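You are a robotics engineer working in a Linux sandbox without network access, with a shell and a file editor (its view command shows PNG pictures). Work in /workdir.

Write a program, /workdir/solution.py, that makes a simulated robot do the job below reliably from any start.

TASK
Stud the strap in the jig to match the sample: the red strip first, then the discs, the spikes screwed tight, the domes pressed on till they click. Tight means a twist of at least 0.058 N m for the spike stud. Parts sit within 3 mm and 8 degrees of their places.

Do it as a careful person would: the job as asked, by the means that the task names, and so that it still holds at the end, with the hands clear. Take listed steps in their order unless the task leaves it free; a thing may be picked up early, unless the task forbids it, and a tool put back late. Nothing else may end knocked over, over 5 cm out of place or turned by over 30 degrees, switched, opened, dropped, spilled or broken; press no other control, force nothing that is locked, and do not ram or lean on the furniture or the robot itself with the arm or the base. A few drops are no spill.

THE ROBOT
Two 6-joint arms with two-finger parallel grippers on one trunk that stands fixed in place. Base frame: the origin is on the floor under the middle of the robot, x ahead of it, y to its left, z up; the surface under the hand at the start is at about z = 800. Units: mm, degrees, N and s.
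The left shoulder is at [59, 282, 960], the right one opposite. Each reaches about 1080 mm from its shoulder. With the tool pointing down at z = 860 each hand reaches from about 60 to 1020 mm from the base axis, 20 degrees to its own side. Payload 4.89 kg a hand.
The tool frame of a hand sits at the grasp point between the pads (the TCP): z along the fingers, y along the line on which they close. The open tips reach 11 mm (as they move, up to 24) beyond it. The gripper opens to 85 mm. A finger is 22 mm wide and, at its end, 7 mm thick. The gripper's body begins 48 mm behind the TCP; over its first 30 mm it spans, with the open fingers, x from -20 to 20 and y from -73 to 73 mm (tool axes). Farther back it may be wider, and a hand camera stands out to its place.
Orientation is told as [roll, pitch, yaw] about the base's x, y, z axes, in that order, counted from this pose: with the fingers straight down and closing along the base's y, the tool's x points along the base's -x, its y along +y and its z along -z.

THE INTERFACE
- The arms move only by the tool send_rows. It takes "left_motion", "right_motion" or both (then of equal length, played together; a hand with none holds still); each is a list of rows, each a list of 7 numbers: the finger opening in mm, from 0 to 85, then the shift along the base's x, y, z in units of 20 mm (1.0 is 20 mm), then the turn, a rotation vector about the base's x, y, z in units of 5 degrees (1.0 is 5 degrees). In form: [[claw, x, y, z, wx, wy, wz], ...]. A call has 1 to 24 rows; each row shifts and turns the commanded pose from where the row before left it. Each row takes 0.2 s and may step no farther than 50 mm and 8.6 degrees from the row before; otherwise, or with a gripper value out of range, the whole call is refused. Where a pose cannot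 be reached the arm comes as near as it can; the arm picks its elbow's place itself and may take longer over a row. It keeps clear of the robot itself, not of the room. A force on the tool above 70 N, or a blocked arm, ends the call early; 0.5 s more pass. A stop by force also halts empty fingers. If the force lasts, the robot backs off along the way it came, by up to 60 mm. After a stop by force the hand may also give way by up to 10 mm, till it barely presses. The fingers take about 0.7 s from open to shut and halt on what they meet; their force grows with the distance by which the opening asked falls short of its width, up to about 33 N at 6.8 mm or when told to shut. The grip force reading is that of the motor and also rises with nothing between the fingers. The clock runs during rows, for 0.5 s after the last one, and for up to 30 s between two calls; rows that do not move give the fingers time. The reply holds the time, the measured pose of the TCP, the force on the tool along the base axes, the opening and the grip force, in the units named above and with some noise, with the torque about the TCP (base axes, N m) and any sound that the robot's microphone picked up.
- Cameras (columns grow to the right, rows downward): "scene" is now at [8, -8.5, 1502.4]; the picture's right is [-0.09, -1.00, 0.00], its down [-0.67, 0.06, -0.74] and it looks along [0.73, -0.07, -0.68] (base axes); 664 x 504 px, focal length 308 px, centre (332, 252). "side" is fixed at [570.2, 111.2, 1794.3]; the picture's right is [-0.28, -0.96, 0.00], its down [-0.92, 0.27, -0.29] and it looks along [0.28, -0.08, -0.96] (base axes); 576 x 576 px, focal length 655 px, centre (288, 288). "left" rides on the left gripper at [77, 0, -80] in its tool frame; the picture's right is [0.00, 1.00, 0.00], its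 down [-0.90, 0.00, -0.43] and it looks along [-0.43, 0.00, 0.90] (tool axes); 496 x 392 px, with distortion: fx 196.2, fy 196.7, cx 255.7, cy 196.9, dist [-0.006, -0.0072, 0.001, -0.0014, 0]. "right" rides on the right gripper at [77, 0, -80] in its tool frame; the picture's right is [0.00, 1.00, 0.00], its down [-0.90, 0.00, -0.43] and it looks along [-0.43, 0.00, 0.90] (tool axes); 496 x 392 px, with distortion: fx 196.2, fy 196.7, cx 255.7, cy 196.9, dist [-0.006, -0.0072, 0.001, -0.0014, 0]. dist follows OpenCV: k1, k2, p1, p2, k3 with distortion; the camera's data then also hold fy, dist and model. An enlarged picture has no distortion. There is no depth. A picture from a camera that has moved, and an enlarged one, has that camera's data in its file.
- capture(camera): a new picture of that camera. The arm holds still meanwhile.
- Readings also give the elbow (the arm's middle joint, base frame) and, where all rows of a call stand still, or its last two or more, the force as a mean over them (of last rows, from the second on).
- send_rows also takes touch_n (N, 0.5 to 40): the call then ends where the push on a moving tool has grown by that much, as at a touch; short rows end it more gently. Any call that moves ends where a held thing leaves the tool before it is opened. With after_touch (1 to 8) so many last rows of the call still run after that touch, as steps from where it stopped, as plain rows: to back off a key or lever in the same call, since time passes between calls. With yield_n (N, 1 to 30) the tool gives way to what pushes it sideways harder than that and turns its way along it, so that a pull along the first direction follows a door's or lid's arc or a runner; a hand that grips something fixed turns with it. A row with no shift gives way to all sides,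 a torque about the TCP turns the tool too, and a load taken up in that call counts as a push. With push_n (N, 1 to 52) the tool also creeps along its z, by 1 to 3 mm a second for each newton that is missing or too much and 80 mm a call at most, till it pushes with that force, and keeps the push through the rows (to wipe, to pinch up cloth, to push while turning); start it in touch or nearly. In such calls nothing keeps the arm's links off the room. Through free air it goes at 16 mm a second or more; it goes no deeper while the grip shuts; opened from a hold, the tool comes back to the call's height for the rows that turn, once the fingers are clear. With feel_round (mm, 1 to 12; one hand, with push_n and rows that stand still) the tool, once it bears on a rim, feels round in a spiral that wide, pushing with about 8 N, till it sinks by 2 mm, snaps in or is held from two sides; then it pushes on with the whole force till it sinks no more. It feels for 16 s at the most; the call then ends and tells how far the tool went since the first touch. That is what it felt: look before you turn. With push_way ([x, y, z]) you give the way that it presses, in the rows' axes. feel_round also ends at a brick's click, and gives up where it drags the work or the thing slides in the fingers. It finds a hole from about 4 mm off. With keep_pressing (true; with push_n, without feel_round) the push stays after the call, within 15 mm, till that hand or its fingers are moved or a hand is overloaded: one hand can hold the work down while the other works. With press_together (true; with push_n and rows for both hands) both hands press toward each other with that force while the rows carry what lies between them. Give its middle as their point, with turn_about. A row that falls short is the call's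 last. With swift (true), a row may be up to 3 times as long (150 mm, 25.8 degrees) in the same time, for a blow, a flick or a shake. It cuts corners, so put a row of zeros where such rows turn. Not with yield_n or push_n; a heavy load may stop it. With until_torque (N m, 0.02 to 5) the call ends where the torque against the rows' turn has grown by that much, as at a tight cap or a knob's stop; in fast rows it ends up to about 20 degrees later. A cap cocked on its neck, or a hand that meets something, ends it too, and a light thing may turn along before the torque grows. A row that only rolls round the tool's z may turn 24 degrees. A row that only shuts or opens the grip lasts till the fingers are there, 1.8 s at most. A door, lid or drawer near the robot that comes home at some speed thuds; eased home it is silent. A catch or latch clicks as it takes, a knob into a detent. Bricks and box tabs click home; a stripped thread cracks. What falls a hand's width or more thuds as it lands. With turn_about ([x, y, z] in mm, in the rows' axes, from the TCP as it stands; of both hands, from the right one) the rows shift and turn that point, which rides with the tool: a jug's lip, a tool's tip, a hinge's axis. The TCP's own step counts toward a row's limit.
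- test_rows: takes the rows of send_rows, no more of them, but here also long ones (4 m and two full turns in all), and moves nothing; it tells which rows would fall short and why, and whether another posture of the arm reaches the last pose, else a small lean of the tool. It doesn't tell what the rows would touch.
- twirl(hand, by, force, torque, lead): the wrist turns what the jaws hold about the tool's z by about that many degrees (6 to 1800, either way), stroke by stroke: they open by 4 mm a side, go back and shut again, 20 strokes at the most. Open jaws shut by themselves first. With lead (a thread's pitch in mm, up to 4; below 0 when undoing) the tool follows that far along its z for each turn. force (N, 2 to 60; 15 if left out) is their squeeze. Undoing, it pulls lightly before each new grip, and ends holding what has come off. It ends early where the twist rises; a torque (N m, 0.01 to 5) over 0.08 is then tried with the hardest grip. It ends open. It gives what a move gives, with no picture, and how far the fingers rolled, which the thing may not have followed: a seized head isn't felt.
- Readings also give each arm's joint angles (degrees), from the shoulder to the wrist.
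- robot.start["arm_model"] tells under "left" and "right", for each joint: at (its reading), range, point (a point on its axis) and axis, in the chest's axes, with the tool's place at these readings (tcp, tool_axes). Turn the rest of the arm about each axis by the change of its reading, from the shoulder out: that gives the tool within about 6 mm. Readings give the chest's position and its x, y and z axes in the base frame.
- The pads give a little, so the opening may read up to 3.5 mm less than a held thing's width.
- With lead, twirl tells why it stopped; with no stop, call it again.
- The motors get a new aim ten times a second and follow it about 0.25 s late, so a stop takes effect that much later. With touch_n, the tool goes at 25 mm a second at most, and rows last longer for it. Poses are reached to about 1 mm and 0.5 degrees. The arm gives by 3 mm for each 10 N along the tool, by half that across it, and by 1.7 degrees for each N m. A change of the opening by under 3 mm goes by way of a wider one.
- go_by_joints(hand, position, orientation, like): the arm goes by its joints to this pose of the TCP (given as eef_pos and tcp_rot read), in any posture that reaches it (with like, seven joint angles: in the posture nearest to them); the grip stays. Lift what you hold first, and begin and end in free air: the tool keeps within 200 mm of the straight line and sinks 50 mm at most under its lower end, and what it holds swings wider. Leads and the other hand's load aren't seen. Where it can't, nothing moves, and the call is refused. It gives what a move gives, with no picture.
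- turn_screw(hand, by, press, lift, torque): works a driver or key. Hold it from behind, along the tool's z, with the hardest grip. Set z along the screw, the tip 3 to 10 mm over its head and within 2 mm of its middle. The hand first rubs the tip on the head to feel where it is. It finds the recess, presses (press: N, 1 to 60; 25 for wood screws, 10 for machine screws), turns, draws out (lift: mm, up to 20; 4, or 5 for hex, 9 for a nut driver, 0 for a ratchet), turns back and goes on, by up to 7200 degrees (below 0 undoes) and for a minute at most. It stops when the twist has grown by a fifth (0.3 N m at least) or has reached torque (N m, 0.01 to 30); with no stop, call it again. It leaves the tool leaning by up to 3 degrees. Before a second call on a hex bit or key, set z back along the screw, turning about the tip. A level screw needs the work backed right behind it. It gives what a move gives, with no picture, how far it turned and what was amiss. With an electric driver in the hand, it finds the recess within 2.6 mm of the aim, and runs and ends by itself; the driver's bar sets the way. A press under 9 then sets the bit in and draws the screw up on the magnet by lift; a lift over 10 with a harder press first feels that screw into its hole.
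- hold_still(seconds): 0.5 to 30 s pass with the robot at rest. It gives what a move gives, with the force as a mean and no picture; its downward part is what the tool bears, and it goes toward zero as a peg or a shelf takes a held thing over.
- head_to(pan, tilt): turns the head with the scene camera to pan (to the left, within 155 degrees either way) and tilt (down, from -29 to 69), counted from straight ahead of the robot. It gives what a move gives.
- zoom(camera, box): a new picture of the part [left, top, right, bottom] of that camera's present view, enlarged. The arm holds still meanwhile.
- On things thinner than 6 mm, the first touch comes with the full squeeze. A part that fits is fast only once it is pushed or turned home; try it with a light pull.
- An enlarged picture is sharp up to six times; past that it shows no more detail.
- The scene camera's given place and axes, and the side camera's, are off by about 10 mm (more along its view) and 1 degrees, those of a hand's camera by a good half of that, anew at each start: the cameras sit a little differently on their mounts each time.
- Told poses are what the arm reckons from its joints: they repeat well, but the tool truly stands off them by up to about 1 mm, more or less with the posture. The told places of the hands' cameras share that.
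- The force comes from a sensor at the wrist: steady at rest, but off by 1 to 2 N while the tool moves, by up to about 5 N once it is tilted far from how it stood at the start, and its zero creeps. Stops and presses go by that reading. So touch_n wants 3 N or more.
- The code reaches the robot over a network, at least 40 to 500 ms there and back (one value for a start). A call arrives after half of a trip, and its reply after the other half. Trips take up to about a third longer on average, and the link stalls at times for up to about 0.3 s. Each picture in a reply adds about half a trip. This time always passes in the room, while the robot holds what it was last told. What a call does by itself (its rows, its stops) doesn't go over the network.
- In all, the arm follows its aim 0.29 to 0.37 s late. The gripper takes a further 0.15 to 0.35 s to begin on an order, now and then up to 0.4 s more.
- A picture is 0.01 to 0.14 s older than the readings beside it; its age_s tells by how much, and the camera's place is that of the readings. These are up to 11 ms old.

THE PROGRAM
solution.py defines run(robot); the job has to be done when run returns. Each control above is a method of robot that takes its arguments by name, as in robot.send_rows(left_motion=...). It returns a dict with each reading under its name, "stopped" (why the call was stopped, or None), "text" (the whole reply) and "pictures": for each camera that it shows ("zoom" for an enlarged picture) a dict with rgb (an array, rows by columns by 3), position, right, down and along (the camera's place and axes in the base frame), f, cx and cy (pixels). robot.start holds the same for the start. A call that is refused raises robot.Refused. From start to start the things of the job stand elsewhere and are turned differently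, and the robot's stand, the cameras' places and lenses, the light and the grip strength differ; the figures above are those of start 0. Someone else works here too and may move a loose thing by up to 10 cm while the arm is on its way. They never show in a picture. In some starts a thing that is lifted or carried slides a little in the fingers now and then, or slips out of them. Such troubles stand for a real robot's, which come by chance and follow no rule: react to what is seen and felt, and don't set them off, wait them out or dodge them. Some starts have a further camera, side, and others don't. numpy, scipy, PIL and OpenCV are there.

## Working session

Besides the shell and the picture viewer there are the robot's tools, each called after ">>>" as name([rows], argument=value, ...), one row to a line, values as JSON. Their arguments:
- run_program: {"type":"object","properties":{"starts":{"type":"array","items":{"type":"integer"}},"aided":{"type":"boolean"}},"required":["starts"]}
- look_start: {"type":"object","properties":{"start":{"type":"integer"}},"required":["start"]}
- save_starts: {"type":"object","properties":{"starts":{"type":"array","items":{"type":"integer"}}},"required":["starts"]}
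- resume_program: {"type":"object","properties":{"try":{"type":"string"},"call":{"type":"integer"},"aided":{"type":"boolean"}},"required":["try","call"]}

Start 0 reads:
t: 0.0
left_eef_pos: [547.5, 283.1, 1075.7]
left_tcp_rot: [0.0, 0.0, 0.0]
left_force: [0.0, 0.0, 0.0]
left_ft_torque: [0.0, 0.0, 0.0]
left_grip_width: 85.1
left_grip_force: 0.1
left_joint angles: [0.3, 0.3, 0.0, 99.6, 99.9, 90.0, 0.4]
left_elbow: [61.9, 413.1, 1385.0]
right_eef_pos: [542.1, -145.1, 1146.2]
right_tcp_rot: [-0.2, -0.2, 0.2]
right_force: [0.0, 0.0, 0.0]
right_ft_torque: [0.0, 0.0, 0.0]
right_grip_width: 85.1
right_grip_force: 0.0
right_joint angles: [15.8, 6.3, 0.0, 82.9, 89.3, 90.2, 15.6]
right_elbow: [103.2, -400.9, 1382.1]
chest position: [-0.1, -0.1, 960.0]
chest axes: [[1.0, 0.0, 0.0], [0.0, 1.0, 0.0], [0.0, 0.0, 1.0]]
head pan, tilt: [-5.1, 42.5]
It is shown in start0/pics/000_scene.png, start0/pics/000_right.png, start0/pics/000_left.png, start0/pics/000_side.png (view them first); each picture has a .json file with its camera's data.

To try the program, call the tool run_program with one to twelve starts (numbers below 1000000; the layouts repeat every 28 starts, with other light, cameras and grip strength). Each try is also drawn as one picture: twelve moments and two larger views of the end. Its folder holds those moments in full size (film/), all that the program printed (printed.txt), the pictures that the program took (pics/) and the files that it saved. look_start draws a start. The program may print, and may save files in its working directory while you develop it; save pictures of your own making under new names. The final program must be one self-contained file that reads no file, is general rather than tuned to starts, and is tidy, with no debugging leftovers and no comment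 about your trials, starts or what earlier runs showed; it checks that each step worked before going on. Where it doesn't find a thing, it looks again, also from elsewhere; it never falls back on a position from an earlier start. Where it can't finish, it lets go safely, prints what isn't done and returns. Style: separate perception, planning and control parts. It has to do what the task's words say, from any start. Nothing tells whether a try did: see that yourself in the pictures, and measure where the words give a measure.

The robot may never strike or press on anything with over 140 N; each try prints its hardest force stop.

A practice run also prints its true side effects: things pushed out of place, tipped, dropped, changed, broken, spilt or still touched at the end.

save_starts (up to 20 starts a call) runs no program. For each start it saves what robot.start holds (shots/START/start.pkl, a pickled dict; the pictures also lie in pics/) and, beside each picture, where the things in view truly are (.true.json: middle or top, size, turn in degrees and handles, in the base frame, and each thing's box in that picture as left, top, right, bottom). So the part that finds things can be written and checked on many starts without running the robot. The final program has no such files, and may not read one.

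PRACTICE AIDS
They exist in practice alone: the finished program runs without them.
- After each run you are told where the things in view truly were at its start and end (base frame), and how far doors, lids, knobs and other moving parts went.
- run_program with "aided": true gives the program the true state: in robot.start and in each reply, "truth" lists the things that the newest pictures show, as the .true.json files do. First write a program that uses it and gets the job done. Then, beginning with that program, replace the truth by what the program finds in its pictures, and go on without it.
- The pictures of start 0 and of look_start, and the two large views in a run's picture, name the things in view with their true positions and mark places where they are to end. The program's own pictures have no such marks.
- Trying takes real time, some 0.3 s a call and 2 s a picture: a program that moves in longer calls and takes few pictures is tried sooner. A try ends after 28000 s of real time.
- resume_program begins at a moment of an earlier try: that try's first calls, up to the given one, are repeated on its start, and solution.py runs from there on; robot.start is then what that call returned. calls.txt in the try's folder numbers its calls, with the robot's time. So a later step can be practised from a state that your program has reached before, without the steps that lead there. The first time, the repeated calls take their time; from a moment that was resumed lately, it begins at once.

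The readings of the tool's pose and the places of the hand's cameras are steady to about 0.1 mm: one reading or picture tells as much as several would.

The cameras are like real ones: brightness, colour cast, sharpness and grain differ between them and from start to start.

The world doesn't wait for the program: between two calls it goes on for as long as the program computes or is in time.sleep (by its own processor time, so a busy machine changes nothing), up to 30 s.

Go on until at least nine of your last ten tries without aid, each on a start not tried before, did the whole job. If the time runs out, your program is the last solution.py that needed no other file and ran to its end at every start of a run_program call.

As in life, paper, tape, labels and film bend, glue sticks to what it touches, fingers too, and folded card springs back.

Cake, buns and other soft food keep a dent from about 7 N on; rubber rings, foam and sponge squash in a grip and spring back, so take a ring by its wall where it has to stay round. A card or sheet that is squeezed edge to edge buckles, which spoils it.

```bash
cd /workdir; ls -laR . | head -50; nproc; free -g; python3 -c "import cv2, scipy, numpy; print(cv2.__version__, scipy.__version__, numpy.__version__)"; cat start0/pics/*.json
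```

```text
.:
total 16
drwxr-xr-x  4 agent agent 4096 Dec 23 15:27 .
drwxr-xr-x 22 root  root  4096 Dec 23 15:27 ..
drwxr-xr-x  2 agent agent 4096 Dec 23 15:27 pics
drwxr-xr-x  3 agent agent 4096 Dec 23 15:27 start0

./pics:
total 8
drwxr-xr-x 2 agent agent 4096 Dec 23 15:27 .
drwxr-xr-x 4 agent agent 4096 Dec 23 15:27 ..

./start0:
total 12
drwxr-xr-x 3 agent agent 4096 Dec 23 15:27 .
drwxr-xr-x 4 agent agent 4096 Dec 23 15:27 ..
drwxr-xr-x 2 agent agent 4096 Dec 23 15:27 pics

./start0/pics:
total 1800
drwxr-xr-x 2 agent agent   4096 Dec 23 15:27 .
drwxr-xr-x 3 agent agent   4096 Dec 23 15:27 ..
-rw-r--r-- 1 agent agent    270 Jan  1  1970 000_left.json
-rw-r--r-- 1 agent agent 320688 Jan  1  1970 000_left.png
-rw-r--r-- 1 agent agent    272 Jan  1  1970 000_right.json
-rw-r--r-- 1 agent agent 290493 Jan  1  1970 000_right.png
-rw-r--r-- 1 agent agent    193 Jan  1  1970 000_scene.json
-rw-r--r-- 1 agent agent 561682 Jan  1  1970 000_scene.png
-rw-r--r-- 1 agent agent    196 Jan  1  1970 000_side.json
-rw-r--r-- 1 agent agent 638640 Jan  1  1970 000_side.png
2
               total        used        free      shared  buff/cache   available
Mem:               3           0           3           0           0           3
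Swap:              0           0           0
4.12.0 1.16.1 2.3.5
{"position": [471.3, 283.4, 1156.2], "right": [-0.002, 1.0, -0.0003], "down": [0.9022, 0.0019, 0.4313], "along": [0.4313, 0.0006, -0.9022], "f": 196.2, "cx": 255.7, "cy": 196.9, "fy": 196.7, "dist": [-0.006, -0.0072, 0.001, -0.0014, 0], "model": "radial", "age_s": 0.02}{"position": [465.3, -145.4, 1225.9], "right": [-0.0051, 1.0, -0.0026], "down": [0.901, 0.0057, 0.4337], "along": [0.4337, -0.0002, -0.901], "f": 196.2, "cx": 255.7, "cy": 196.9, "fy": 196.7, "dist": [-0.006, -0.0072, 0.001, -0.0014, 0], "model": "radial", "age_s": 0.047}{"position": [8.0, -8.5, 1502.4], "right": [-0.0897, -0.996, 0.0], "down": [-0.6729, 0.0606, -0.7372], "along": [0.7343, -0.0661, -0.6756], "f": 307.6, "cx": 332.0, "cy": 252.0, "age_s": 0.041}{"position": [570.2, 111.2, 1794.3], "right": [-0.2833, -0.959, 0.0], "down": [-0.9181, 0.2712, -0.2891], "along": [0.2773, -0.0819, -0.9573], "f": 655.0, "cx": 288.0, "cy": 288.0, "age_s": 0.046}
```

View /workdir/start0/pics/000_scene.png

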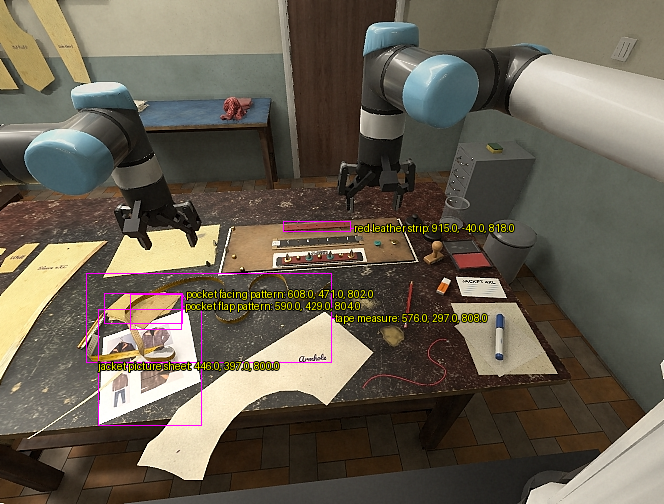

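View /workdir/start0/pics/000_right.png

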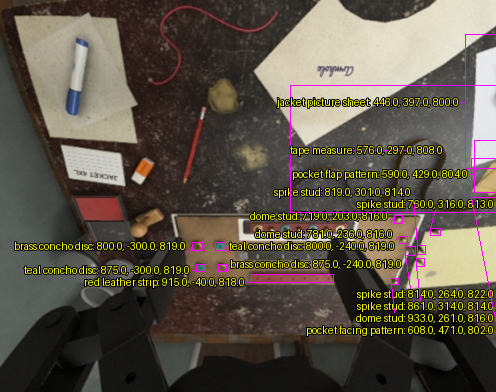

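View /workdir/start0/pics/000_left.png

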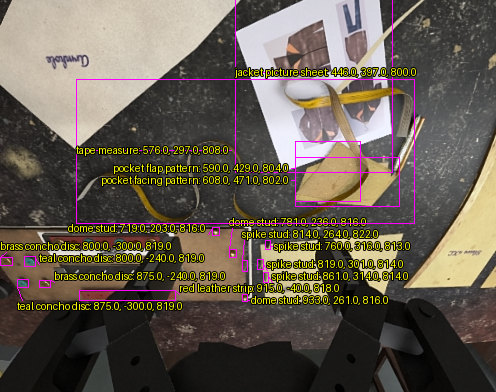

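View /workdir/start0/pics/000_side.png

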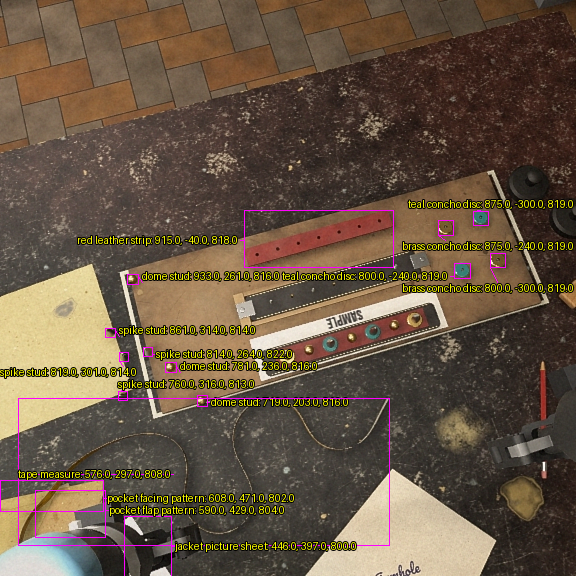

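>>> save_starts(starts=[0,1,2,3,4,5,6,7,8,9,10,11,12,13])

```text
shots/0: start.pkl, pics/000_scene.true.json, pics/000_right.true.json, pics/000_left.true.json, pics/000_side.true.json
shots/1: start.pkl, pics/000_scene.true.json, pics/000_right.true.json, pics/000_left.true.json, pics/000_side.true.json
shots/2: start.pkl, pics/000_scene.true.json, pics/000_right.true.json, pics/000_left.true.json, pics/000_side.true.json
shots/3: start.pkl, pics/000_scene.true.json, pics/000_right.true.json, pics/000_left.true.json, pics/000_side.true.json
shots/4: start.pkl, pics/000_scene.true.json, pics/000_right.true.json, pics/000_left.true.json, pics/000_side.true.json
shots/5: start.pkl, pics/000_scene.true.json, pics/000_right.true.json, pics/000_left.true.json, pics/000_side.true.json
shots/6: start.pkl, pics/000_scene.true.json, pics/000_right.true.json, pics/000_left.true.json, pics/000_side.true.json
shots/7: start.pkl, pics/000_scene.true.json, pics/000_right.true.json, pics/000_left.true.json, pics/000_side.true.json
shots/8: start.pkl, pics/000_scene.true.json, pics/000_right.true.json, pics/000_left.true.json, pics/000_side.true.json
shots/9: start.pkl, pics/000_scene.true.json, pics/000_right.true.json, pics/000_left.true.json, pics/000_side.true.json
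shots/10: start.pkl, pics/000_scene.true.json, pics/000_right.true.json, pics/000_left.true.json, pics/000_side.true.json
shots/11: start.pkl, pics/000_scene.true.json, pics/000_right.true.json, pics/000_left.true.json, pics/000_side.true.json
shots/12: start.pkl, pics/000_scene.true.json, pics/000_right.true.json, pics/000_left.true.json, pics/000_side.true.json
shots/13: start.pkl, pics/000_scene.true.json, pics/000_right.true.json, pics/000_left.true.json, pics/000_side.true.json
```

>>> save_starts(starts=[14,15,16,17,18,19,20,21,22,23,24,25,26,27])

```text
shots/14: start.pkl, pics/000_scene.true.json, pics/000_right.true.json, pics/000_left.true.json, pics/000_side.true.json
shots/15: start.pkl, pics/000_scene.true.json, pics/000_right.true.json, pics/000_left.true.json, pics/000_side.true.json
shots/16: start.pkl, pics/000_scene.true.json, pics/000_right.true.json, pics/000_left.true.json, pics/000_side.true.json
shots/17: start.pkl, pics/000_scene.true.json, pics/000_right.true.json, pics/000_left.true.json, pics/000_side.true.json
shots/18: start.pkl, pics/000_scene.true.json, pics/000_right.true.json, pics/000_left.true.json, pics/000_side.true.json
shots/19: start.pkl, pics/000_scene.true.json, pics/000_right.true.json, pics/000_left.true.json, pics/000_side.true.json
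shots/20: start.pkl, pics/000_scene.true.json, pics/000_right.true.json, pics/000_left.true.json, pics/000_side.true.json
shots/21: start.pkl, pics/000_scene.true.json, pics/000_right.true.json, pics/000_left.true.json, pics/000_side.true.json
shots/22: start.pkl, pics/000_scene.true.json, pics/000_right.true.json, pics/000_left.true.json, pics/000_side.true.json
shots/23: start.pkl, pics/000_scene.true.json, pics/000_right.true.json, pics/000_left.true.json, pics/000_side.true.json
shots/24: start.pkl, pics/000_scene.true.json, pics/000_right.true.json, pics/000_left.true.json, pics/000_side.true.json
shots/25: start.pkl, pics/000_scene.true.json, pics/000_right.true.json, pics/000_left.true.json, pics/000_side.true.json
shots/26: start.pkl, pics/000_scene.true.json, pics/000_right.true.json, pics/000_left.true.json, pics/000_side.true.json
shots/27: start.pkl, pics/000_scene.true.json, pics/000_right.true.json, pics/000_left.true.json, pics/000_side.true.json
```

```bash
cd /workdir; ls -la shots/0 shots/0/pics; cat shots/0/pics/000_side.true.json; echo; python3 -c "
import pickle
d=pickle.load(open('shots/0/start.pkl','rb'))
for k,v in d.items():
    if k=='pictures':
        for c,p in v.items(): print(c,{kk:(vv if kk!='rgb' else vv.shape) for kk,vv in p.items()})
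    else: print(k,':',v)
"
```

```text
shots/0:
total 3112
drwxr-xr-x  3 agent agent    4096 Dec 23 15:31 .
drwxr-xr-x 30 agent agent    4096 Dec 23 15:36 ..
drwxr-xr-x  2 agent agent    4096 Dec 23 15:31 pics
-rw-r--r--  1 agent agent 3171128 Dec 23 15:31 start.pkl

shots/0/pics:
total 1772
drwxr-xr-x 2 agent agent   4096 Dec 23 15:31 .
drwxr-xr-x 3 agent agent   4096 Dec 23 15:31 ..
-rw-r--r-- 1 agent agent    270 Jan  1  1970 000_left.json
-rw-r--r-- 1 agent agent 304226 Jan  1  1970 000_left.png
-rw-r--r-- 1 agent agent   3113 Jan  1  1970 000_left.true.json
-rw-r--r-- 1 agent agent    272 Jan  1  1970 000_right.json
-rw-r--r-- 1 agent agent 272166 Jan  1  1970 000_right.png
-rw-r--r-- 1 agent agent   3123 Jan  1  1970 000_right.true.json
-rw-r--r-- 1 agent agent    193 Jan  1  1970 000_scene.json
-rw-r--r-- 1 agent agent 559141 Jan  1  1970 000_scene.png
-rw-r--r-- 1 agent agent   2804 Jan  1  1970 000_scene.true.json
-rw-r--r-- 1 agent agent    196 Jan  1  1970 000_side.json
-rw-r--r-- 1 agent agent 628474 Jan  1  1970 000_side.png
-rw-r--r-- 1 agent agent   3121 Jan  1  1970 000_side.true.json
{"time_s": 0.0, "things": [{"name": "red leather strip", "centre": [915.0, -40.0, 818.0], "size": [240.0, 30.0, 3.0], "yaw": 90.0, "tilt": 0, "foot_top_z": [817.0, 820.0], "box": [244, 210, 393, 267]}, {"name": "brass concho disc", "centre": [875.0, -240.0, 819.0], "size": [24.0, 24.0, 4.0], "yaw": -90.0, "tilt": 0, "foot_top_z": [817.0, 821.0], "box": [438, 220, 453, 235]}, {"name": "teal concho disc", "centre": [875.0, -300.0, 819.0], "size": [24.0, 24.0, 4.0], "yaw": -90.0, "tilt": 0, "foot_top_z": [817.0, 821.0], "box": [473, 211, 488, 225]}, {"name": "teal concho disc", "centre": [800.0, -240.0, 819.0], "size": [24.0, 24.0, 4.0], "yaw": -90.0, "tilt": 0, "foot_top_z":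 [817.0, 821.0], "box": [454, 263, 470, 278]}, {"name": "brass concho disc", "centre": [800.0, -300.0, 819.0], "size": [24.0, 24.0, 4.0], "yaw": -90.0, "tilt": 0, "foot_top_z": [817.0, 821.0], "box": [490, 253, 505, 267]}, {"name": "spike stud", "centre": [814.0, 264.0, 822.0], "size": [12.0, 12.0, 26.0], "yaw": -114.0, "tilt": 0, "foot_top_z": [809.0, 835.0], "box": [143, 347, 152, 356]}, {"name": "spike stud", "centre": [760.0, 316.0, 813.0], "size": [12.0, 12.0, 26.0], "yaw": 125.0, "tilt": 7, "foot_top_z": [800.0, 827.0], "box": [118, 391, 127, 400]}, {"name": "spike stud", "centre": [861.0, 314.0, 814.0], "size": [12.0, 12.0, 26.0], "yaw": 67.0, "tilt": 0, "foot_top_z": [801.0, 827.0], "box": [105, 328, 115, 337]}, {"name": "spike stud", "centre": [819.0, 301.0, 814.0], "size": [12.0, 12.0, 26.0], "yaw": 99.0, "tilt": 8, "foot_top_z": [800.0, 827.0], "box": [119, 352, 128, 361]}, {"name": "dome stud", "centre": [933.0, 261.0, 816.0], "size": [14.0, 14.0, 14.0], "yaw": -58.0, "tilt": 0, "foot_top_z": [809.0, 822.0], "box": [127, 274, 138, 284]}, {"name": "dome stud", "centre": [781.0, 236.0, 816.0], "size": [14.0, 14.0, 14.0], "yaw": -110.0, "tilt": 0, "foot_top_z": [809.0, 822.0], "box": [165, 362, 176, 372]}, {"name": "dome stud", "centre": [719.0, 203.0, 816.0], "size": [14.0, 14.0, 14.0], "yaw": -137.0, "tilt": 0, "foot_top_z": [809.0, 822.0], "box": [197, 395, 207, 406]}, {"name": "tape measure", "centre": [576.0, 297.0, 808.0], "corners": [[644.0, -65.0, 800.0], [521.0, 555.0, 812.0], [449.0, 526.0, 804.0], [644.0, -66.0, 816.0]], "top_z": 822.0, "own_corners": [[521.0, 555.0, 812.0], [644.0, -66.0, 816.0], [644.0, -65.0, 800.0], [522.0, 544.0, 800.0]], "lies_open": 0.5, "box": [18, 398, 389, 545]}, {"name": "jacket picture sheet", "centre": [446.0, 397.0, 800.0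], "corners": [[590.0, 343.0, 800.0], [517.0, 534.0, 800.0], [302.0, 451.0, 800.0], [375.0, 259.0, 800.0]], "top_z": 800.0, "own_corners": [[302.0, 451.0, 800.0], [375.0, 259.0, 800.0], [590.0, 343.0, 800.0], [517.0, 534.0, 800.0]], "lies_open": 1.0, "box": [124, 516, 171, 576]}, {"name": "pocket flap pattern", "centre": [590.0, 429.0, 804.0], "size": [119.0, 119.0, 1.0], "yaw": -90.0, "tilt": 0, "foot_top_z": [803.0, 805.0], "box": [35, 490, 105, 537]}, {"name": "pocket facing pattern", "centre": [608.0, 471.0, 802.0], "size": [202.0, 114.0, 1.0], "yaw": -90.0, "tilt": 0, "foot_top_z": [801.0, 802.0], "box": [0, 480, 103, 511]}]}
stopped : None
text : t: 0.0
left_eef_pos: [547.5, 283.1, 1075.7]
left_tcp_rot: [0.0, 0.0, 0.0]
left_force: [0.0, 0.0, 0.0]
left_ft_torque: [0.0, 0.0, 0.0]
left_grip_width: 85.1
left_grip_force: 0.1
left_joint angles: [0.3, 0.3, 0.0, 99.6, 99.9, 90.0, 0.4]
left_elbow: [61.9, 413.1, 1385.0]
right_eef_pos: [542.1, -145.1, 1146.2]
right_tcp_rot: [-0.2, -0.2, 0.2]
right_force: [0.0, 0.0, 0.0]
right_ft_torque: [0.0, 0.0, 0.0]
right_grip_width: 85.1
right_grip_force: 0.0
right_joint angles: [15.8, 6.3, 0.0, 82.9, 89.3, 90.2, 15.6]
right_elbow: [103.2, -400.9, 1382.1]
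chest position: [-0.1, -0.1, 960.0]
chest axes: [[1.0, 0.0, 0.0], [0.0, 1.0, 0.0], [0.0, 0.0, 1.0]]
head pan, tilt: [-5.1, 42.5]
t : 0.0
left_eef_pos : [547.5, 283.1, 1075.7]
left_tcp_rot : [0.0, 0.0, 0.0]
left_force : [0.0, 0.0, 0.0]
left_ft_torque : [0.0, 0.0, 0.0]
left_grip_width : 85.1
left_grip_force : 0.1
left_joint angles : [0.3, 0.3, 0.0, 99.6, 99.9, 90.0, 0.4]
left_elbow : [61.9, 413.1, 1385.0]
right_eef_pos : [542.1, -145.1, 1146.2]
right_tcp_rot : [-0.2, -0.2, 0.2]
right_force : [0.0, 0.0, 0.0]
right_ft_torque : [0.0, 0.0, 0.0]
right_grip_width : 85.1
right_grip_force : 0.0
right_joint angles : [15.8, 6.3, 0.0, 82.9, 89.3, 90.2, 15.6]
right_elbow : [103.2, -400.9, 1382.1]
chest position : [-0.1, -0.1, 960.0]
chest axes : [[1.0, 0.0, 0.0], [0.0, 1.0, 0.0], [0.0, 0.0, 1.0]]
head pan, tilt : [-5.1, 42.5]
scene {'position': array([   8. ,   -8.5, 1502.4]), 'right': array([-0.0897, -0.996 ,  0.    ]), 'down': array([-0.6729,  0.0606, -0.7372]), 'along': array([ 0.7343, -0.0661, -0.6756]), 'f': 307.6, 'cx': 332.0, 'cy': 252.0, 'age_s': 0.041, 'rgb': (504, 664, 3)}
right {'position': array([ 465.3, -145.4, 1225.9]), 'right': array([-0.0051,  1.    , -0.0026]), 'down': array([0.901 , 0.0057, 0.4337]), 'along': array([ 4.337e-01, -2.000e-04, -9.010e-01]), 'f': 196.2, 'cx': 255.7, 'cy': 196.9, 'fy': 196.7, 'dist': array([-0.006 , -0.0072,  0.001 , -0.0014,  0.    ]), 'model': 'radial', 'age_s': 0.047, 'rgb': (392, 496, 3)}
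left {'position': array([ 471.3,  283.4, 1156.2]), 'right': array([-2.e-03,  1.e+00, -3.e-04]), 'down': array([0.9022, 0.0019, 0.4313]), 'along': array([ 4.313e-01,  6.000e-04, -9.022e-01]), 'f': 196.2, 'cx': 255.7, 'cy': 196.9, 'fy': 196.7, 'dist': array([-0.006 , -0.0072,  0.001 , -0.0014,  0.    ]), 'model': 'radial', 'age_s': 0.02, 'rgb': (392, 496, 3)}
side {'position': array([ 570.2,  111.2, 1794.3]), 'right': array([-0.2833, -0.959 ,  0.    ]), 'down': array([-0.9181,  0.2712, -0.2891]), 'along': array([ 0.2773, -0.0819, -0.9573]), 'f': 655.0, 'cx': 288.0, 'cy': 288.0, 'age_s': 0.046, 'rgb': (576, 576, 3)}
arm_model : {'left': {'at': [0.35, 0.3, 0.0, 99.58, 99.88, 90.0, 0.36], 'range': [[-170.0, 170.0], [-95.0, 112.0], [0.0, 0.0], [2.0, 164.0], [-66.0, 273.0], [-170.0, 170.0], [-175.0, 175.0]], 'point': [[60.0, 420.0, 0.0], [59.2, 282.0, 0.0], [59.2, 282.0, 0.0], [62.2, 413.0, 425.0], [448.4, 410.6, 357.8], [447.6, 283.6, 357.8], [547.6, 283.0, 257.8]], 'axis': [[0.0, 0.0, -1.0], [0.0061, 1.0, 0.0], [0.0, 0.0, 0.0], [0.0061, 1.0, 0.0], [-0.0061, -1.0, 0.0], [1.0, -0.0061, 0.0], [0.0, 0.0001, 1.0]], 'slides': [False, False, False, False, False, False, False], 'tcp': [547.6, 283.0, 115.7], 'tool_axes': [[-1.0, -0.0002, 0.0], [-0.0002, 1.0, -0.0001], [0.0, -0.0001, -1.0]]}, 'right': {'at': [15.82, 6.26, 0.0, 82.94, 89.3, 90.19, 15.63], 'range': [[-170.0, 170.0], [-95.0, 112.0], [0.0, 0.0], [2.0, 164.0], [-66.0, 273.0], [-170.0, 170.0], [-175.0, 175.0]], 'point': [[60.0, -420.0, 0.0], [22.4, -287.2, 0.0], [22.4, -287.2, 0.0], [102.7, -400.6, 422.5], [479.8, -293.8, 428.0], [445.2, -171.6, 428.0], [541.6, -144.6, 328.1]], 'axis': [[0.0, 0.0, 1.0], [-0.2725, 0.9621, 0.0], [0.0, 0.0, 0.0], [-0.2725, 0.9621, 0.0], [0.2725, -0.9621, 0.0], [-0.9621, -0.2725, -0.0018], [0.0026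, -0.0027, -1.0]], 'slides': [False, False, False, False, False, False, False], 'tcp': [542.0, -145.0, 186.1], 'tool_axes': [[-1.0, -0.0032, -0.0026], [-0.0032, 1.0, -0.0027], [0.0026, -0.0027, -1.0]]}}
```

```bash
cd /workdir; python3 -c "
import pickle,json,glob
for s in range(28):
    d=pickle.load(open(f'shots/{s}/start.pkl','rb'))
    print('==',s,list(d['pictures']),d['left_eef_pos'],d['left_tcp_rot'],d['right_eef_pos'],d['right_tcp_rot'],d['head pan, tilt'],d['chest position'], [ (c,p['rgb'].shape,p['f']) for c,p in d['pictures'].items()])
    seen={}
    for f in glob.glob(f'shots/{s}/pics/*.true.json'):
        for t in json.load(open(f))['things']:
            seen[(t['name'],tuple(t['centre']))]=t
    for k,t in sorted(seen.items()):
        if any(w in k[0] for w in ('stud','disc','strip')): print('   ',k[0][:6],k[1],t.get('size'),t.get('yaw'),t.get('tilt'),t.get('foot_top_z'))
    print('   others',[k[0] for k in seen if not any(w in k[0] for w in ('stud','disc','strip'))])
" > all_truth.txt; head -120 all_truth.txt
```

```text
== 0 ['scene', 'right', 'left', 'side'] [547.5, 283.1, 1075.7] [0.0, 0.0, 0.0] [542.1, -145.1, 1146.2] [-0.2, -0.2, 0.2] [-5.1, 42.5] [-0.1, -0.1, 960.0] [('scene', (504, 664, 3), 307.6), ('right', (392, 496, 3), 196.2), ('left', (392, 496, 3), 196.2), ('side', (576, 576, 3), 655.0)]
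    brass  (800.0, -300.0, 819.0) [24.0, 24.0, 4.0] -90.0 0 [817.0, 821.0]
    brass  (875.0, -240.0, 819.0) [24.0, 24.0, 4.0] -90.0 0 [817.0, 821.0]
    dome s (719.0, 203.0, 816.0) [14.0, 14.0, 14.0] -137.0 0 [809.0, 822.0]
    dome s (781.0, 236.0, 816.0) [14.0, 14.0, 14.0] -110.0 0 [809.0, 822.0]
    dome s (933.0, 261.0, 816.0) [14.0, 14.0, 14.0] -58.0 0 [809.0, 822.0]
    red le (915.0, -40.0, 818.0) [240.0, 30.0, 3.0] 90.0 0 [817.0, 820.0]
    spike  (760.0, 316.0, 813.0) [12.0, 12.0, 26.0] 125.0 7 [800.0, 827.0]
    spike  (814.0, 264.0, 822.0) [12.0, 12.0, 26.0] -114.0 0 [809.0, 835.0]
    spike  (819.0, 301.0, 814.0) [12.0, 12.0, 26.0] 99.0 8 [800.0, 827.0]
    spike  (861.0, 314.0, 814.0) [12.0, 12.0, 26.0] 67.0 0 [801.0, 827.0]
    teal c (800.0, -240.0, 819.0) [24.0, 24.0, 4.0] -90.0 0 [817.0, 821.0]
    teal c (875.0, -300.0, 819.0) [24.0, 24.0, 4.0] -90.0 0 [817.0, 821.0]
   others ['tape measure', 'jacket picture sheet', 'pocket flap pattern', 'pocket facing pattern']
== 1 ['scene', 'right', 'left', 'side'] [680.3, 359.3, 1066.9] [0.0, 0.0, 0.0] [525.6, -195.4, 1110.2] [0.0, 0.0, 0.0] [-2.0, 38.5] [-0.1, -0.1, 960.1] [('scene', (504, 664, 3), 272.9), ('right', (392, 496, 3), 196.2), ('left', (392, 496, 3), 196.2), ('side', (576, 576, 3), 647.5)]
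    brass  (850.0, -350.0, 819.0) [24.0, 24.0, 4.0] -90.0 0 [817.0, 821.0]
    brass  (925.0, -290.0, 819.0) [24.0, 24.0, 4.0] -90.0 0 [817.0, 821.0]
    dome s (773.0, 156.0, 816.0) [14.0, 14.0, 14.0] -151.0 0 [809.0, 822.0]
    dome s (780.0, 202.0, 816.0) [14.0, 14.0, 14.0] 122.0 0 [809.0, 822.0]
    dome s (903.0, 129.0, 816.0) [14.0, 14.0, 14.0] -26.0 0 [809.0, 822.0]
    red le (965.0, -90.0, 818.0) [240.0, 30.0, 3.0] 90.0 0 [817.0, 820.0]
    spike  (771.0, 114.0, 822.0) [12.0, 12.0, 26.0] 36.0 0 [809.0, 835.0]
    spike  (831.0, 152.0, 822.0) [12.0, 12.0, 26.0] 178.0 0 [809.0, 835.0]
    spike  (900.0, 261.0, 814.0) [12.0, 12.0, 26.0] 110.0 10 [800.0, 828.0]
    spike  (939.0, 239.0, 813.0) [12.0, 12.0, 26.0] 12.0 0 [800.0, 826.0]
    teal c (850.0, -290.0, 819.0) [24.0, 24.0, 4.0] -90.0 0 [817.0, 821.0]
    teal c (925.0, -350.0, 819.0) [24.0, 24.0, 4.0] -90.0 0 [817.0, 821.0]
   others ['pocket flap pattern', 'pocket facing pattern', 'waist tab pattern', 'cuff tab pattern']
== 2 ['scene', 'right', 'left', 'side'] [675.3, 222.6, 1045.5] [0.0, 0.0, 0.0] [591.1, -237.3, 1076.3] [0.0, 0.0, 0.0] [-2.5, 48.5] [0.0, 0.0, 960.2] [('scene', (504, 664, 3), 257.6), ('right', (392, 496, 3), 196.2), ('left', (392, 496, 3), 196.2), ('side', (576, 576, 3), 674.3)]
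    brass  (525.0, 240.0, 819.0) [24.0, 24.0, 4.0] 90.0 0 [817.0, 821.0]
    brass  (600.0, 300.0, 819.0) [24.0, 24.0, 4.0] 90.0 0 [817.0, 821.0]
    dome s (492.0, -152.0, 816.0) [14.0, 14.0, 14.0] -28.0 0 [809.0, 822.0]
    dome s (493.0, -240.0, 816.0) [14.0, 14.0, 14.0] 180.0 0 [809.0, 822.0]
    dome s (673.0, -185.0, 816.0) [14.0, 14.0, 14.0] -120.0 0 [809.0, 822.0]
    red le (485.0, 40.0, 818.0) [240.0, 30.0, 3.0] -90.0 0 [817.0, 820.0]
    spike  (471.0, -276.0, 813.0) [12.0, 12.0, 26.0] 66.0 0 [800.0, 826.0]
    spike  (562.0, -197.0, 822.0) [12.0, 12.0, 26.0] 78.0 0 [809.0, 835.0]
    spike  (610.0, -189.0, 822.0) [12.0, 12.0, 26.0] -53.0 0 [809.0, 835.0]
    spike  (713.0, -243.0, 805.0) [12.0, 12.0, 26.0] -102.0 107 [793.0, 817.0]
    teal c (525.0, 300.0, 819.0) [24.0, 24.0, 4.0] 90.0 0 [817.0, 821.0]
    teal c (600.0, 240.0, 819.0) [24.0, 24.0, 4.0] 90.0 0 [817.0, 821.0]
   others ['rubber stamp', 'sample card', 'pencil', 'waist strap']
== 3 ['scene', 'right', 'left', 'side'] [610.7, 261.8, 1072.6] [0.0, 0.0, -0.1] [522.9, -201.5, 1151.4] [0.0, 0.0, 0.0] [1.5, 47.9] [-0.1, 0.1, 960.0] [('scene', (504, 664, 3), 318.6), ('right', (392, 496, 3), 196.2), ('left', (392, 496, 3), 196.2), ('side', (576, 576, 3), 655.1)]
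    brass  (575.0, 290.0, 819.0) [24.0, 24.0, 4.0] 90.0 0 [817.0, 821.0]
    brass  (650.0, 350.0, 819.0) [24.0, 24.0, 4.0] 90.0 0 [817.0, 821.0]
    dome s (592.0, -245.0, 808.0) [14.0, 14.0, 14.0] -20.0 0 [801.0, 815.0]
    dome s (600.0, -176.0, 816.0) [14.0, 14.0, 14.0] 160.0 0 [809.0, 822.0]
    dome s (745.0, -204.0, 807.0) [14.0, 14.0, 14.0] -91.0 90 [798.0, 816.0]
    red le (535.0, 90.0, 818.0) [240.0, 30.0, 3.0] -90.0 0 [817.0, 820.0]
    spike  (589.0, -90.0, 822.0) [12.0, 12.0, 26.0] 110.0 0 [809.0, 835.0]
    spike  (630.0, -210.0, 822.0) [12.0, 12.0, 26.0] 135.0 0 [809.0, 835.0]
    spike  (686.0, -128.0, 822.0) [12.0, 12.0, 26.0] -163.0 0 [809.0, 835.0]
    spike  (692.0, -180.0, 822.0) [12.0, 12.0, 26.0] -44.0 0 [809.0, 835.0]
    studdi (615.0, 90.0, 810.0) [610.0, 236.0, 20.0] -90.0 0 [800.0, 820.0]
    teal c (575.0, 350.0, 819.0) [24.0, 24.0, 4.0] 90.0 0 [817.0, 821.0]
    teal c (650.0, 290.0, 819.0) [24.0, 24.0, 4.0] 90.0 0 [817.0, 821.0]
   others ['waist strap', 'sample card', 'iron pattern weight']
== 4 ['scene', 'right', 'left', 'side'] [534.6, 168.7, 1137.2] [0.0, 0.0, 0.0] [615.2, -313.1, 1124.6] [0.0, 0.0, -0.1] [-3.2, 39.8] [0.1, 0.0, 959.9] [('scene', (504, 664, 3), 293.0), ('right', (392, 496, 3), 196.2), ('left', (392, 496, 3), 196.2), ('side', (576, 576, 3), 634.7)]
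    brass  (800.0, -400.0, 819.0) [24.0, 24.0, 4.0] -90.0 0 [817.0, 821.0]
    brass  (875.0, -340.0, 819.0) [24.0, 24.0, 4.0] -90.0 0 [817.0, 821.0]
    dome s (832.0, 195.0, 807.0) [14.0, 14.0, 14.0] 3.0 102 [797.0, 817.0]
    dome s (886.0, 74.0, 816.0) [14.0, 14.0, 14.0] -38.0 0 [809.0, 822.0]
    dome s (916.0, 107.0, 816.0) [14.0, 14.0, 14.0] 111.0 0 [809.0, 822.0]
    red le (915.0, -140.0, 818.0) [240.0, 30.0, 3.0] 90.0 0 [817.0, 820.0]
    spike  (753.0, 199.0, 814.0) [12.0, 12.0, 26.0] -88.0 8 [800.0, 827.0]
    spike  (788.0, 182.0, 813.0) [12.0, 12.0, 26.0] -33.0 0 [800.0, 826.0]
    spike  (809.0, 96.0, 822.0) [12.0, 12.0, 26.0] -109.0 0 [809.0, 835.0]
    spike  (905.0, 42.0, 822.0) [12.0, 12.0, 26.0] 18.0 0 [809.0, 835.0]
    teal c (800.0, -340.0, 819.0) [24.0, 24.0, 4.0] -90.0 0 [817.0, 821.0]
    teal c (875.0, -400.0, 819.0) [24.0, 24.0, 4.0] -90.0 0 [817.0, 821.0]
   others ['tape measure', 'pencil', 'eraser', 'jacket picture sheet']
== 5 ['scene', 'right', 'left', 'side'] [628.1, 240.2, 1123.6] [0.0, 0.0, 0.0] [596.3, -264.6, 1055.9] [0.0, 0.0, 0.0] [4.9, 48.8] [-0.0, 0.0, 960.1] [('scene', (504, 664, 3), 259.8), ('right', (392, 496, 3), 196.2), ('left', (392, 496, 3), 196.2), ('side', (576, 576, 3), 673.4)]
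    brass  (575.0, 290.0, 819.0) [24.0, 24.0, 4.0] 90.0 0 [817.0, 821.0]
    brass  (650.0, 350.0, 819.0) [24.0, 24.0, 4.0] 90.0 0 [817.0, 821.0]
    dome s (523.0, -206.0, 816.0) [14.0, 14.0, 14.0] -170.0 0 [809.0, 822.0]
    dome s (562.0, -284.0, 808.0) [14.0, 14.0, 14.0] -120.0 0 [801.0, 815.0]
    dome s (648.0, -228.0, 807.0) [14.0, 14.0, 14.0] -157.0 0 [800.0, 813.0]
    red le (535.0, 90.0, 818.0) [240.0, 30.0, 3.0] -90.0 0 [817.0, 820.0]
    spike  (506.0, -140.0, 822.0) [12.0, 12.0, 26.0] -177.0 0 [809.0, 835.0]
    spike  (558.0, -239.0, 813.0) [12.0, 12.0, 26.0] -10.0 0 [800.0, 826.0]
    spike  (636.0, -108.0, 822.0) [12.0, 12.0, 26.0] -119.0 0 [809.0, 835.0]
    spike  (764.0, -136.0, 805.0) [12.0, 12.0, 26.0] 89.0 107 [794.0, 816.0]
    studdi (615.0, 90.0, 810.0) [610.0, 236.0, 20.0] -90.0 0 [800.0, 820.0]
    teal c (575.0, 350.0, 819.0) [24.0, 24.0, 4.0] 90.0 0 [817.0, 821.0]
    teal c (650.0, 290.0, 819.0) [24.0, 24.0, 4.0] 90.0 0 [817.0, 821.0]
   others ['blank pattern card', 'waist strap', 'sample card']
== 6 ['scene', 'right', 'left', 'side'] [552.7, 385.4, 1088.0] [0.0, -0.1, 0.0] [536.9, -163.4, 1142.9] [0.0, 0.1, -0.1] [4.4, 44.8] [-0.1, 0.0, 960.0] [('scene', (504, 664, 3), 329.4), ('right', (392, 496, 3), 196.2), ('left', (392, 496, 3), 196.2), ('side', (576, 576, 3), 629.7)]
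    brass  (800.0, -200.0, 819.0) [24.0, 24.0, 4.0] -90.0 0 [817.0, 821.0]
    brass  (875.0, -140.0, 819.0) [24.0, 24.0, 4.0] -90.0 0 [817.0, 821.0]
    dome s (755.0, 316.0, 816.0) [14.0, 14.0, 14.0] -101.0 0 [809.0, 822.0]
    dome s (774.0, 350.0, 816.0) [14.0, 14.0, 14.0] 103.0 0 [809.0, 822.0]
    dome s (927.0, 386.0, 807.0) [14.0, 14.0, 14.0] 108.0 0 [800.0, 813.0]
    red le (915.0, 60.0, 818.0) [240.0, 30.0, 3.0] 90.0 0 [817.0, 820.0]
    spike  (687.0, 289.0, 805.0) [12.0, 12.0, 26.0] 83.0 107 [793.0, 817.0]
    spike  (687.0, 350.0, 805.0) [12.0, 12.0, 26.0] 91.0 107 [794.0, 816.0]
    spike  (745.0, 381.0, 813.0) [12.0, 12.0, 26.0] 86.0 0 [800.0, 826.0]
    spike  (912.0, 412.0, 814.0) [12.0, 12.0, 26.0] -176.0 0 [801.0, 827.0]
    teal c (800.0, -140.0, 819.0) [24.0, 24.0, 4.0] -90.0 0 [817.0, 821.0]
    teal c (875.0, -200.0, 819.0) [24.0, 24.0, 4.0] -90.0 0 [817.0, 821.0]
   others ['tape measure', 'pocket flap pattern', 'jacket picture sheet', 'pencil']
== 7 ['scene', 'right', 'left', 'side'] [600.9, 230.4, 1124.4] [0.0, 0.0, 0.0] [524.8, -198.3, 1138.2] [0.0, -0.1, 0.0] [-4.1, 43.5] [0.0, 0.1, 960.1] [('scene', (504, 664, 3), 250.7), ('right', (392, 496, 3), 196.2), ('left', (392, 496, 3), 196.2), ('side', (576, 576, 3), 616.3)]
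    brass  (800.0, -300.0, 819.0) [24.0, 24.0, 4.0] -90.0 0 [817.0, 821.0]
    brass  (875.0, -240.0, 819.0) [24.0, 24.0, 4.0] -90.0 0 [817.0, 821.0]
    dome s (653.0, 277.0, 807.0) [14.0, 14.0, 14.0] 84.0 0 [800.0, 813.0]
    dome s (901.0, 167.0, 816.0) [14.0, 14.0, 14.0] 29.0 0 [809.0, 822.0]
    dome s (935.0, 281.0, 807.0) [14.0, 14.0, 14.0] 118.0 0 [800.0, 813.0]
    red le (915.0, -40.0, 818.0) [240.0, 30.0, 3.0] 90.0 0 [817.0, 820.0]
    spike  (686.0, 222.0, 805.0) [12.0, 12.0, 26.0] -102.0 107 [793.0, 817.0]
    spike  (721.0, 140.0, 822.0) [12.0, 12.0, 26.0] 134.0 0 [809.0, 835.0]
    spike  (845.0, 301.0, 805.0) [12.0, 12.0, 26.0] -122.0 107 [794.0, 816.0]
    spike  (911.0, 135.0, 822.0) [12.0, 12.0, 26.0] 159.0 0 [809.0, 835.0]
    teal c (800.0, -240.0, 819.0) [24.0, 24.0, 4.0] -90.0 0 [817.0, 821.0]
    teal c (875.0, -300.0, 819.0) [24.0, 24.0, 4.0] -90.0 0 [817.0, 821.0]
   others ['tape measure', 'pencil', 'red tie string', 'pocket flap pattern']
== 8 ['scene', 'right', 'left', 'side'] [499.2, 255.0, 1142.8] [0.0, 0.0, 0.0] [550.6, -104.6, 1105.2] [0.0, 0.0, 0.0] [4.6, 41.2] [0.2, -0.0, 960.1] [('scene', (504, 664, 3), 318.8), ('right', (392, 496, 3), 196.2), ('left', (392, 496, 3), 196.2), ('side', (576, 576, 3), 703.1)]
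    brass  (800.0, -200.0, 819.0) [24.0, 24.0, 4.0] -90.0 0 [817.0, 821.0]
    brass  (875.0, -140.0, 819.0) [24.0, 24.0, 4.0] -90.0 0 [817.0, 821.0]
    dome s (728.0, 257.0, 816.0) [14.0, 14.0, 14.0] -4.0 0 [809.0, 822.0]
    dome s (838.0, 387.0, 807.0) [14.0, 14.0, 14.0] -27.0 0 [800.0, 813.0]
    dome s (862.0, 225.0, 816.0) [14.0, 14.0, 14.0] -15.0 0 [809.0, 822.0]
```

```bash
cd /workdir; mkdir -p v; python3 -c "
from PIL import Image
import os
for name,cam in (('side','side'),('scene','scene')):
  for part in range(3):
    ims=[Image.open(f'shots/{s}/pics/000_{cam}.png') for s in range(part*9,part*9+9) if os.path.exists(f'shots/{s}/pics/000_{cam}.png')]
    w=max(i.width for i in ims);h=max(i.height for i in ims)
    M=Image.new('RGB',(w*3,h*3))
    for k,i in enumerate(ims): M.paste(i,((k%3)*w,(k//3)*h))
    M.save(f'v/m_{name}{part}.png')
"
```

```text
(no output)
```

```bash
cd /workdir; python3 -c "
import pickle,json,glob
for s in range(28):
    seen={}
    for f in glob.glob(f'shots/{s}/pics/*.true.json'):
        for t in json.load(open(f))['things']:
            seen[(t['name'],tuple(t['centre']))]=t
    L=sorted(seen.items())
    f=lambda n:' '.join('(%d,%d,z%d,t%d)'%(*k[1],t['tilt']) for k,t in L if n in k[0])
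    print(s,'strip',f('red leather'),[t['yaw'] for k,t in L if 'red leather' in k[0]],'| S',f('spike'),'| D',f('dome'),'| n disc',len([1 for k,t in L if 'disc' in k[0]]))
"
```

```text
0 strip (915,-40,z818,t0) [90.0] | S (760,316,z813,t7) (814,264,z822,t0) (819,301,z814,t8) (861,314,z814,t0) | D (719,203,z816,t0) (781,236,z816,t0) (933,261,z816,t0) | n disc 4
1 strip (965,-90,z818,t0) [90.0] | S (771,114,z822,t0) (831,152,z822,t0) (900,261,z814,t10) (939,239,z813,t0) | D (773,156,z816,t0) (780,202,z816,t0) (903,129,z816,t0) | n disc 4
2 strip (485,40,z818,t0) [-90.0] | S (471,-276,z813,t0) (562,-197,z822,t0) (610,-189,z822,t0) (713,-243,z805,t107) | D (492,-152,z816,t0) (493,-240,z816,t0) (673,-185,z816,t0) | n disc 4
3 strip (535,90,z818,t0) [-90.0] | S (589,-90,z822,t0) (630,-210,z822,t0) (686,-128,z822,t0) (692,-180,z822,t0) | D (592,-245,z808,t0) (600,-176,z816,t0) (745,-204,z807,t90) | n disc 4
4 strip (915,-140,z818,t0) [90.0] | S (753,199,z814,t8) (788,182,z813,t0) (809,96,z822,t0) (905,42,z822,t0) | D (832,195,z807,t102) (886,74,z816,t0) (916,107,z816,t0) | n disc 4
5 strip (535,90,z818,t0) [-90.0] | S (506,-140,z822,t0) (558,-239,z813,t0) (636,-108,z822,t0) (764,-136,z805,t107) | D (523,-206,z816,t0) (562,-284,z808,t0) (648,-228,z807,t0) | n disc 4
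6 strip (915,60,z818,t0) [90.0] | S (687,289,z805,t107) (687,350,z805,t107) (745,381,z813,t0) (912,412,z814,t0) | D (755,316,z816,t0) (774,350,z816,t0) (927,386,z807,t0) | n disc 4
7 strip (915,-40,z818,t0) [90.0] | S (686,222,z805,t107) (721,140,z822,t0) (845,301,z805,t107) (911,135,z822,t0) | D (653,277,z807,t0) (901,167,z816,t0) (935,281,z807,t0) | n disc 4
8 strip (915,60,z818,t0) [90.0] | S (692,299,z806,t92) (801,333,z822,t0) (806,234,z822,t0) (916,446,z814,t0) | D (728,257,z816,t0) (838,387,z807,t0) (862,225,z816,t0) | n disc 4
9 strip (915,-40,z818,t0) [90.0] | S (888,294,z806,t92) (920,165,z822,t0) (924,277,z813,t0) (942,197,z822,t0) | D (719,212,z816,t0) (768,248,z816,t0) (848,290,z807,t0) | n disc 4
10 strip (535,90,z818,t0) [-90.0] | S (528,-52,z822,t0) (550,-207,z822,t0) (554,-304,z814,t0) (590,-238,z813,t0) | D (525,-90,z816,t0) (666,-110,z816,t0) (697,-155,z816,t0) | n disc 4
11 strip (965,60,z818,t0) [90.0] | S (798,395,z805,t107) (864,316,z822,t0) (906,233,z822,t0) (908,386,z806,t90) | D (812,441,z808,t0) (923,307,z816,t0) (975,208,z816,t0) | n disc 4
12 strip (915,-90,z818,t0) [90.0] | S (747,277,z813,t0) (770,237,z813,t0) (803,122,z822,t0) (949,131,z822,t0) | D (744,162,z816,t0) (862,269,z807,t6) (938,60,z816,t0) | n disc 4
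13 strip (535,90,z818,t0) [-90.0] | S (555,-214,z822,t0) (575,-108,z822,t0) (613,-73,z822,t0) (664,-136,z822,t0) | D (550,-267,z808,t0) (697,-96,z816,t0) (732,-150,z816,t0) | n disc 4
14 strip (485,40,z818,t0) [-90.0] | S (485,-245,z822,t0) (530,-224,z822,t0) (679,-295,z813,t0) (681,-187,z822,t0) | D (495,-149,z816,t0) (568,-234,z816,t0) (678,-133,z816,t0) | n disc 4
15 strip (915,-40,z818,t0) [90.0] | S (777,176,z822,t0) (844,320,z814,t0) (851,272,z813,t0) (910,123,z822,t0) | D (679,218,z807,t0) (787,230,z816,t0) (917,153,z816,t0) | n disc 4
16 strip (915,10,z818,t0) [90.0] | S (710,339,z813,t0) (791,232,z822,t0) (842,218,z822,t0) (916,217,z822,t0) | D (747,275,z816,t0) (887,206,z816,t0) (907,336,z807,t0) | n disc 4
17 strip (485,40,z818,t0) [-90.0] | S (510,-288,z806,t92) (543,-254,z822,t0) (589,-274,z813,t0) (641,-210,z822,t0) | D (452,-264,z816,t0) (505,-174,z816,t0) (717,-206,z807,t90) | n disc 4
18 strip (915,-140,z818,t0) [90.0] | S (651,179,z813,t0) (839,121,z822,t0) (904,30,z822,t0) (936,132,z822,t0) | D (807,87,z816,t0) (825,161,z816,t0) (940,215,z807,t6) | n disc 4
19 strip (915,60,z818,t0) [90.0] | S (674,339,z813,t0) (848,261,z822,t0) (880,146,z822,t0) (882,228,z822,t0) | D (888,392,z807,t0) (901,348,z816,t0) (936,337,z816,t0) | n disc 4
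20 strip (915,-40,z818,t0) [90.0] | S (811,283,z813,t0) (858,127,z822,t0) (906,162,z822,t0) (946,293,z806,t90) | D (710,286,z807,t0) (787,221,z816,t0) (941,322,z807,t5) | n disc 4
21 strip (915,10,z818,t0) [90.0] | S (751,302,z822,t0) (799,337,z813,t0) (933,261,z822,t0) (934,159,z822,t0) | D (860,239,z816,t0) (938,393,z808,t0) (945,333,z807,t0) | n disc 4
22 strip (915,10,z818,t0) [90.0] | S (791,182,z822,t0) (808,403,z814,t0) (831,224,z822,t0) (882,214,z822,t0) | D (728,304,z816,t0) (758,343,z807,t180) (890,165,z816,t0) | n disc 4
23 strip (535,90,z818,t0) [-90.0] | S (507,-68,z822,t0) (515,-168,z822,t0) (642,-78,z822,t0) (757,-175,z805,t107) | D (568,-242,z808,t9) (583,-108,z816,t0) (641,-198,z816,t0) | n disc 4
24 strip (915,60,z818,t0) [90.0] | S (749,363,z822,t0) (794,270,z822,t0) (836,340,z822,t0) (881,218,z822,t0) | D (780,314,z816,t0) (927,219,z816,t0) (938,261,z816,t0) | n disc 4
25 strip (915,10,z818,t0) [90.0] | S (829,298,z822,t0) (841,237,z822,t0) (841,345,z806,t90) (929,399,z814,t0) | D (725,261,z816,t0) (733,351,z807,t90) (943,229,z816,t0) | n disc 4
26 strip (915,-90,z818,t0) [90.0] | S (821,265,z814,t0) (847,128,z822,t0) (878,207,z822,t0) (928,176,z822,t0) | D (796,209,z816,t0) (829,237,z807,t0) (895,111,z816,t0) | n disc 4
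27 strip (915,-140,z818,t0) [90.0] | S (715,189,z813,t0) (720,91,z822,t0) (846,183,z813,t0) (862,150,z822,t0) | D (790,87,z816,t0) (906,140,z816,t0) (932,211,z807,t0) | n disc 4
```

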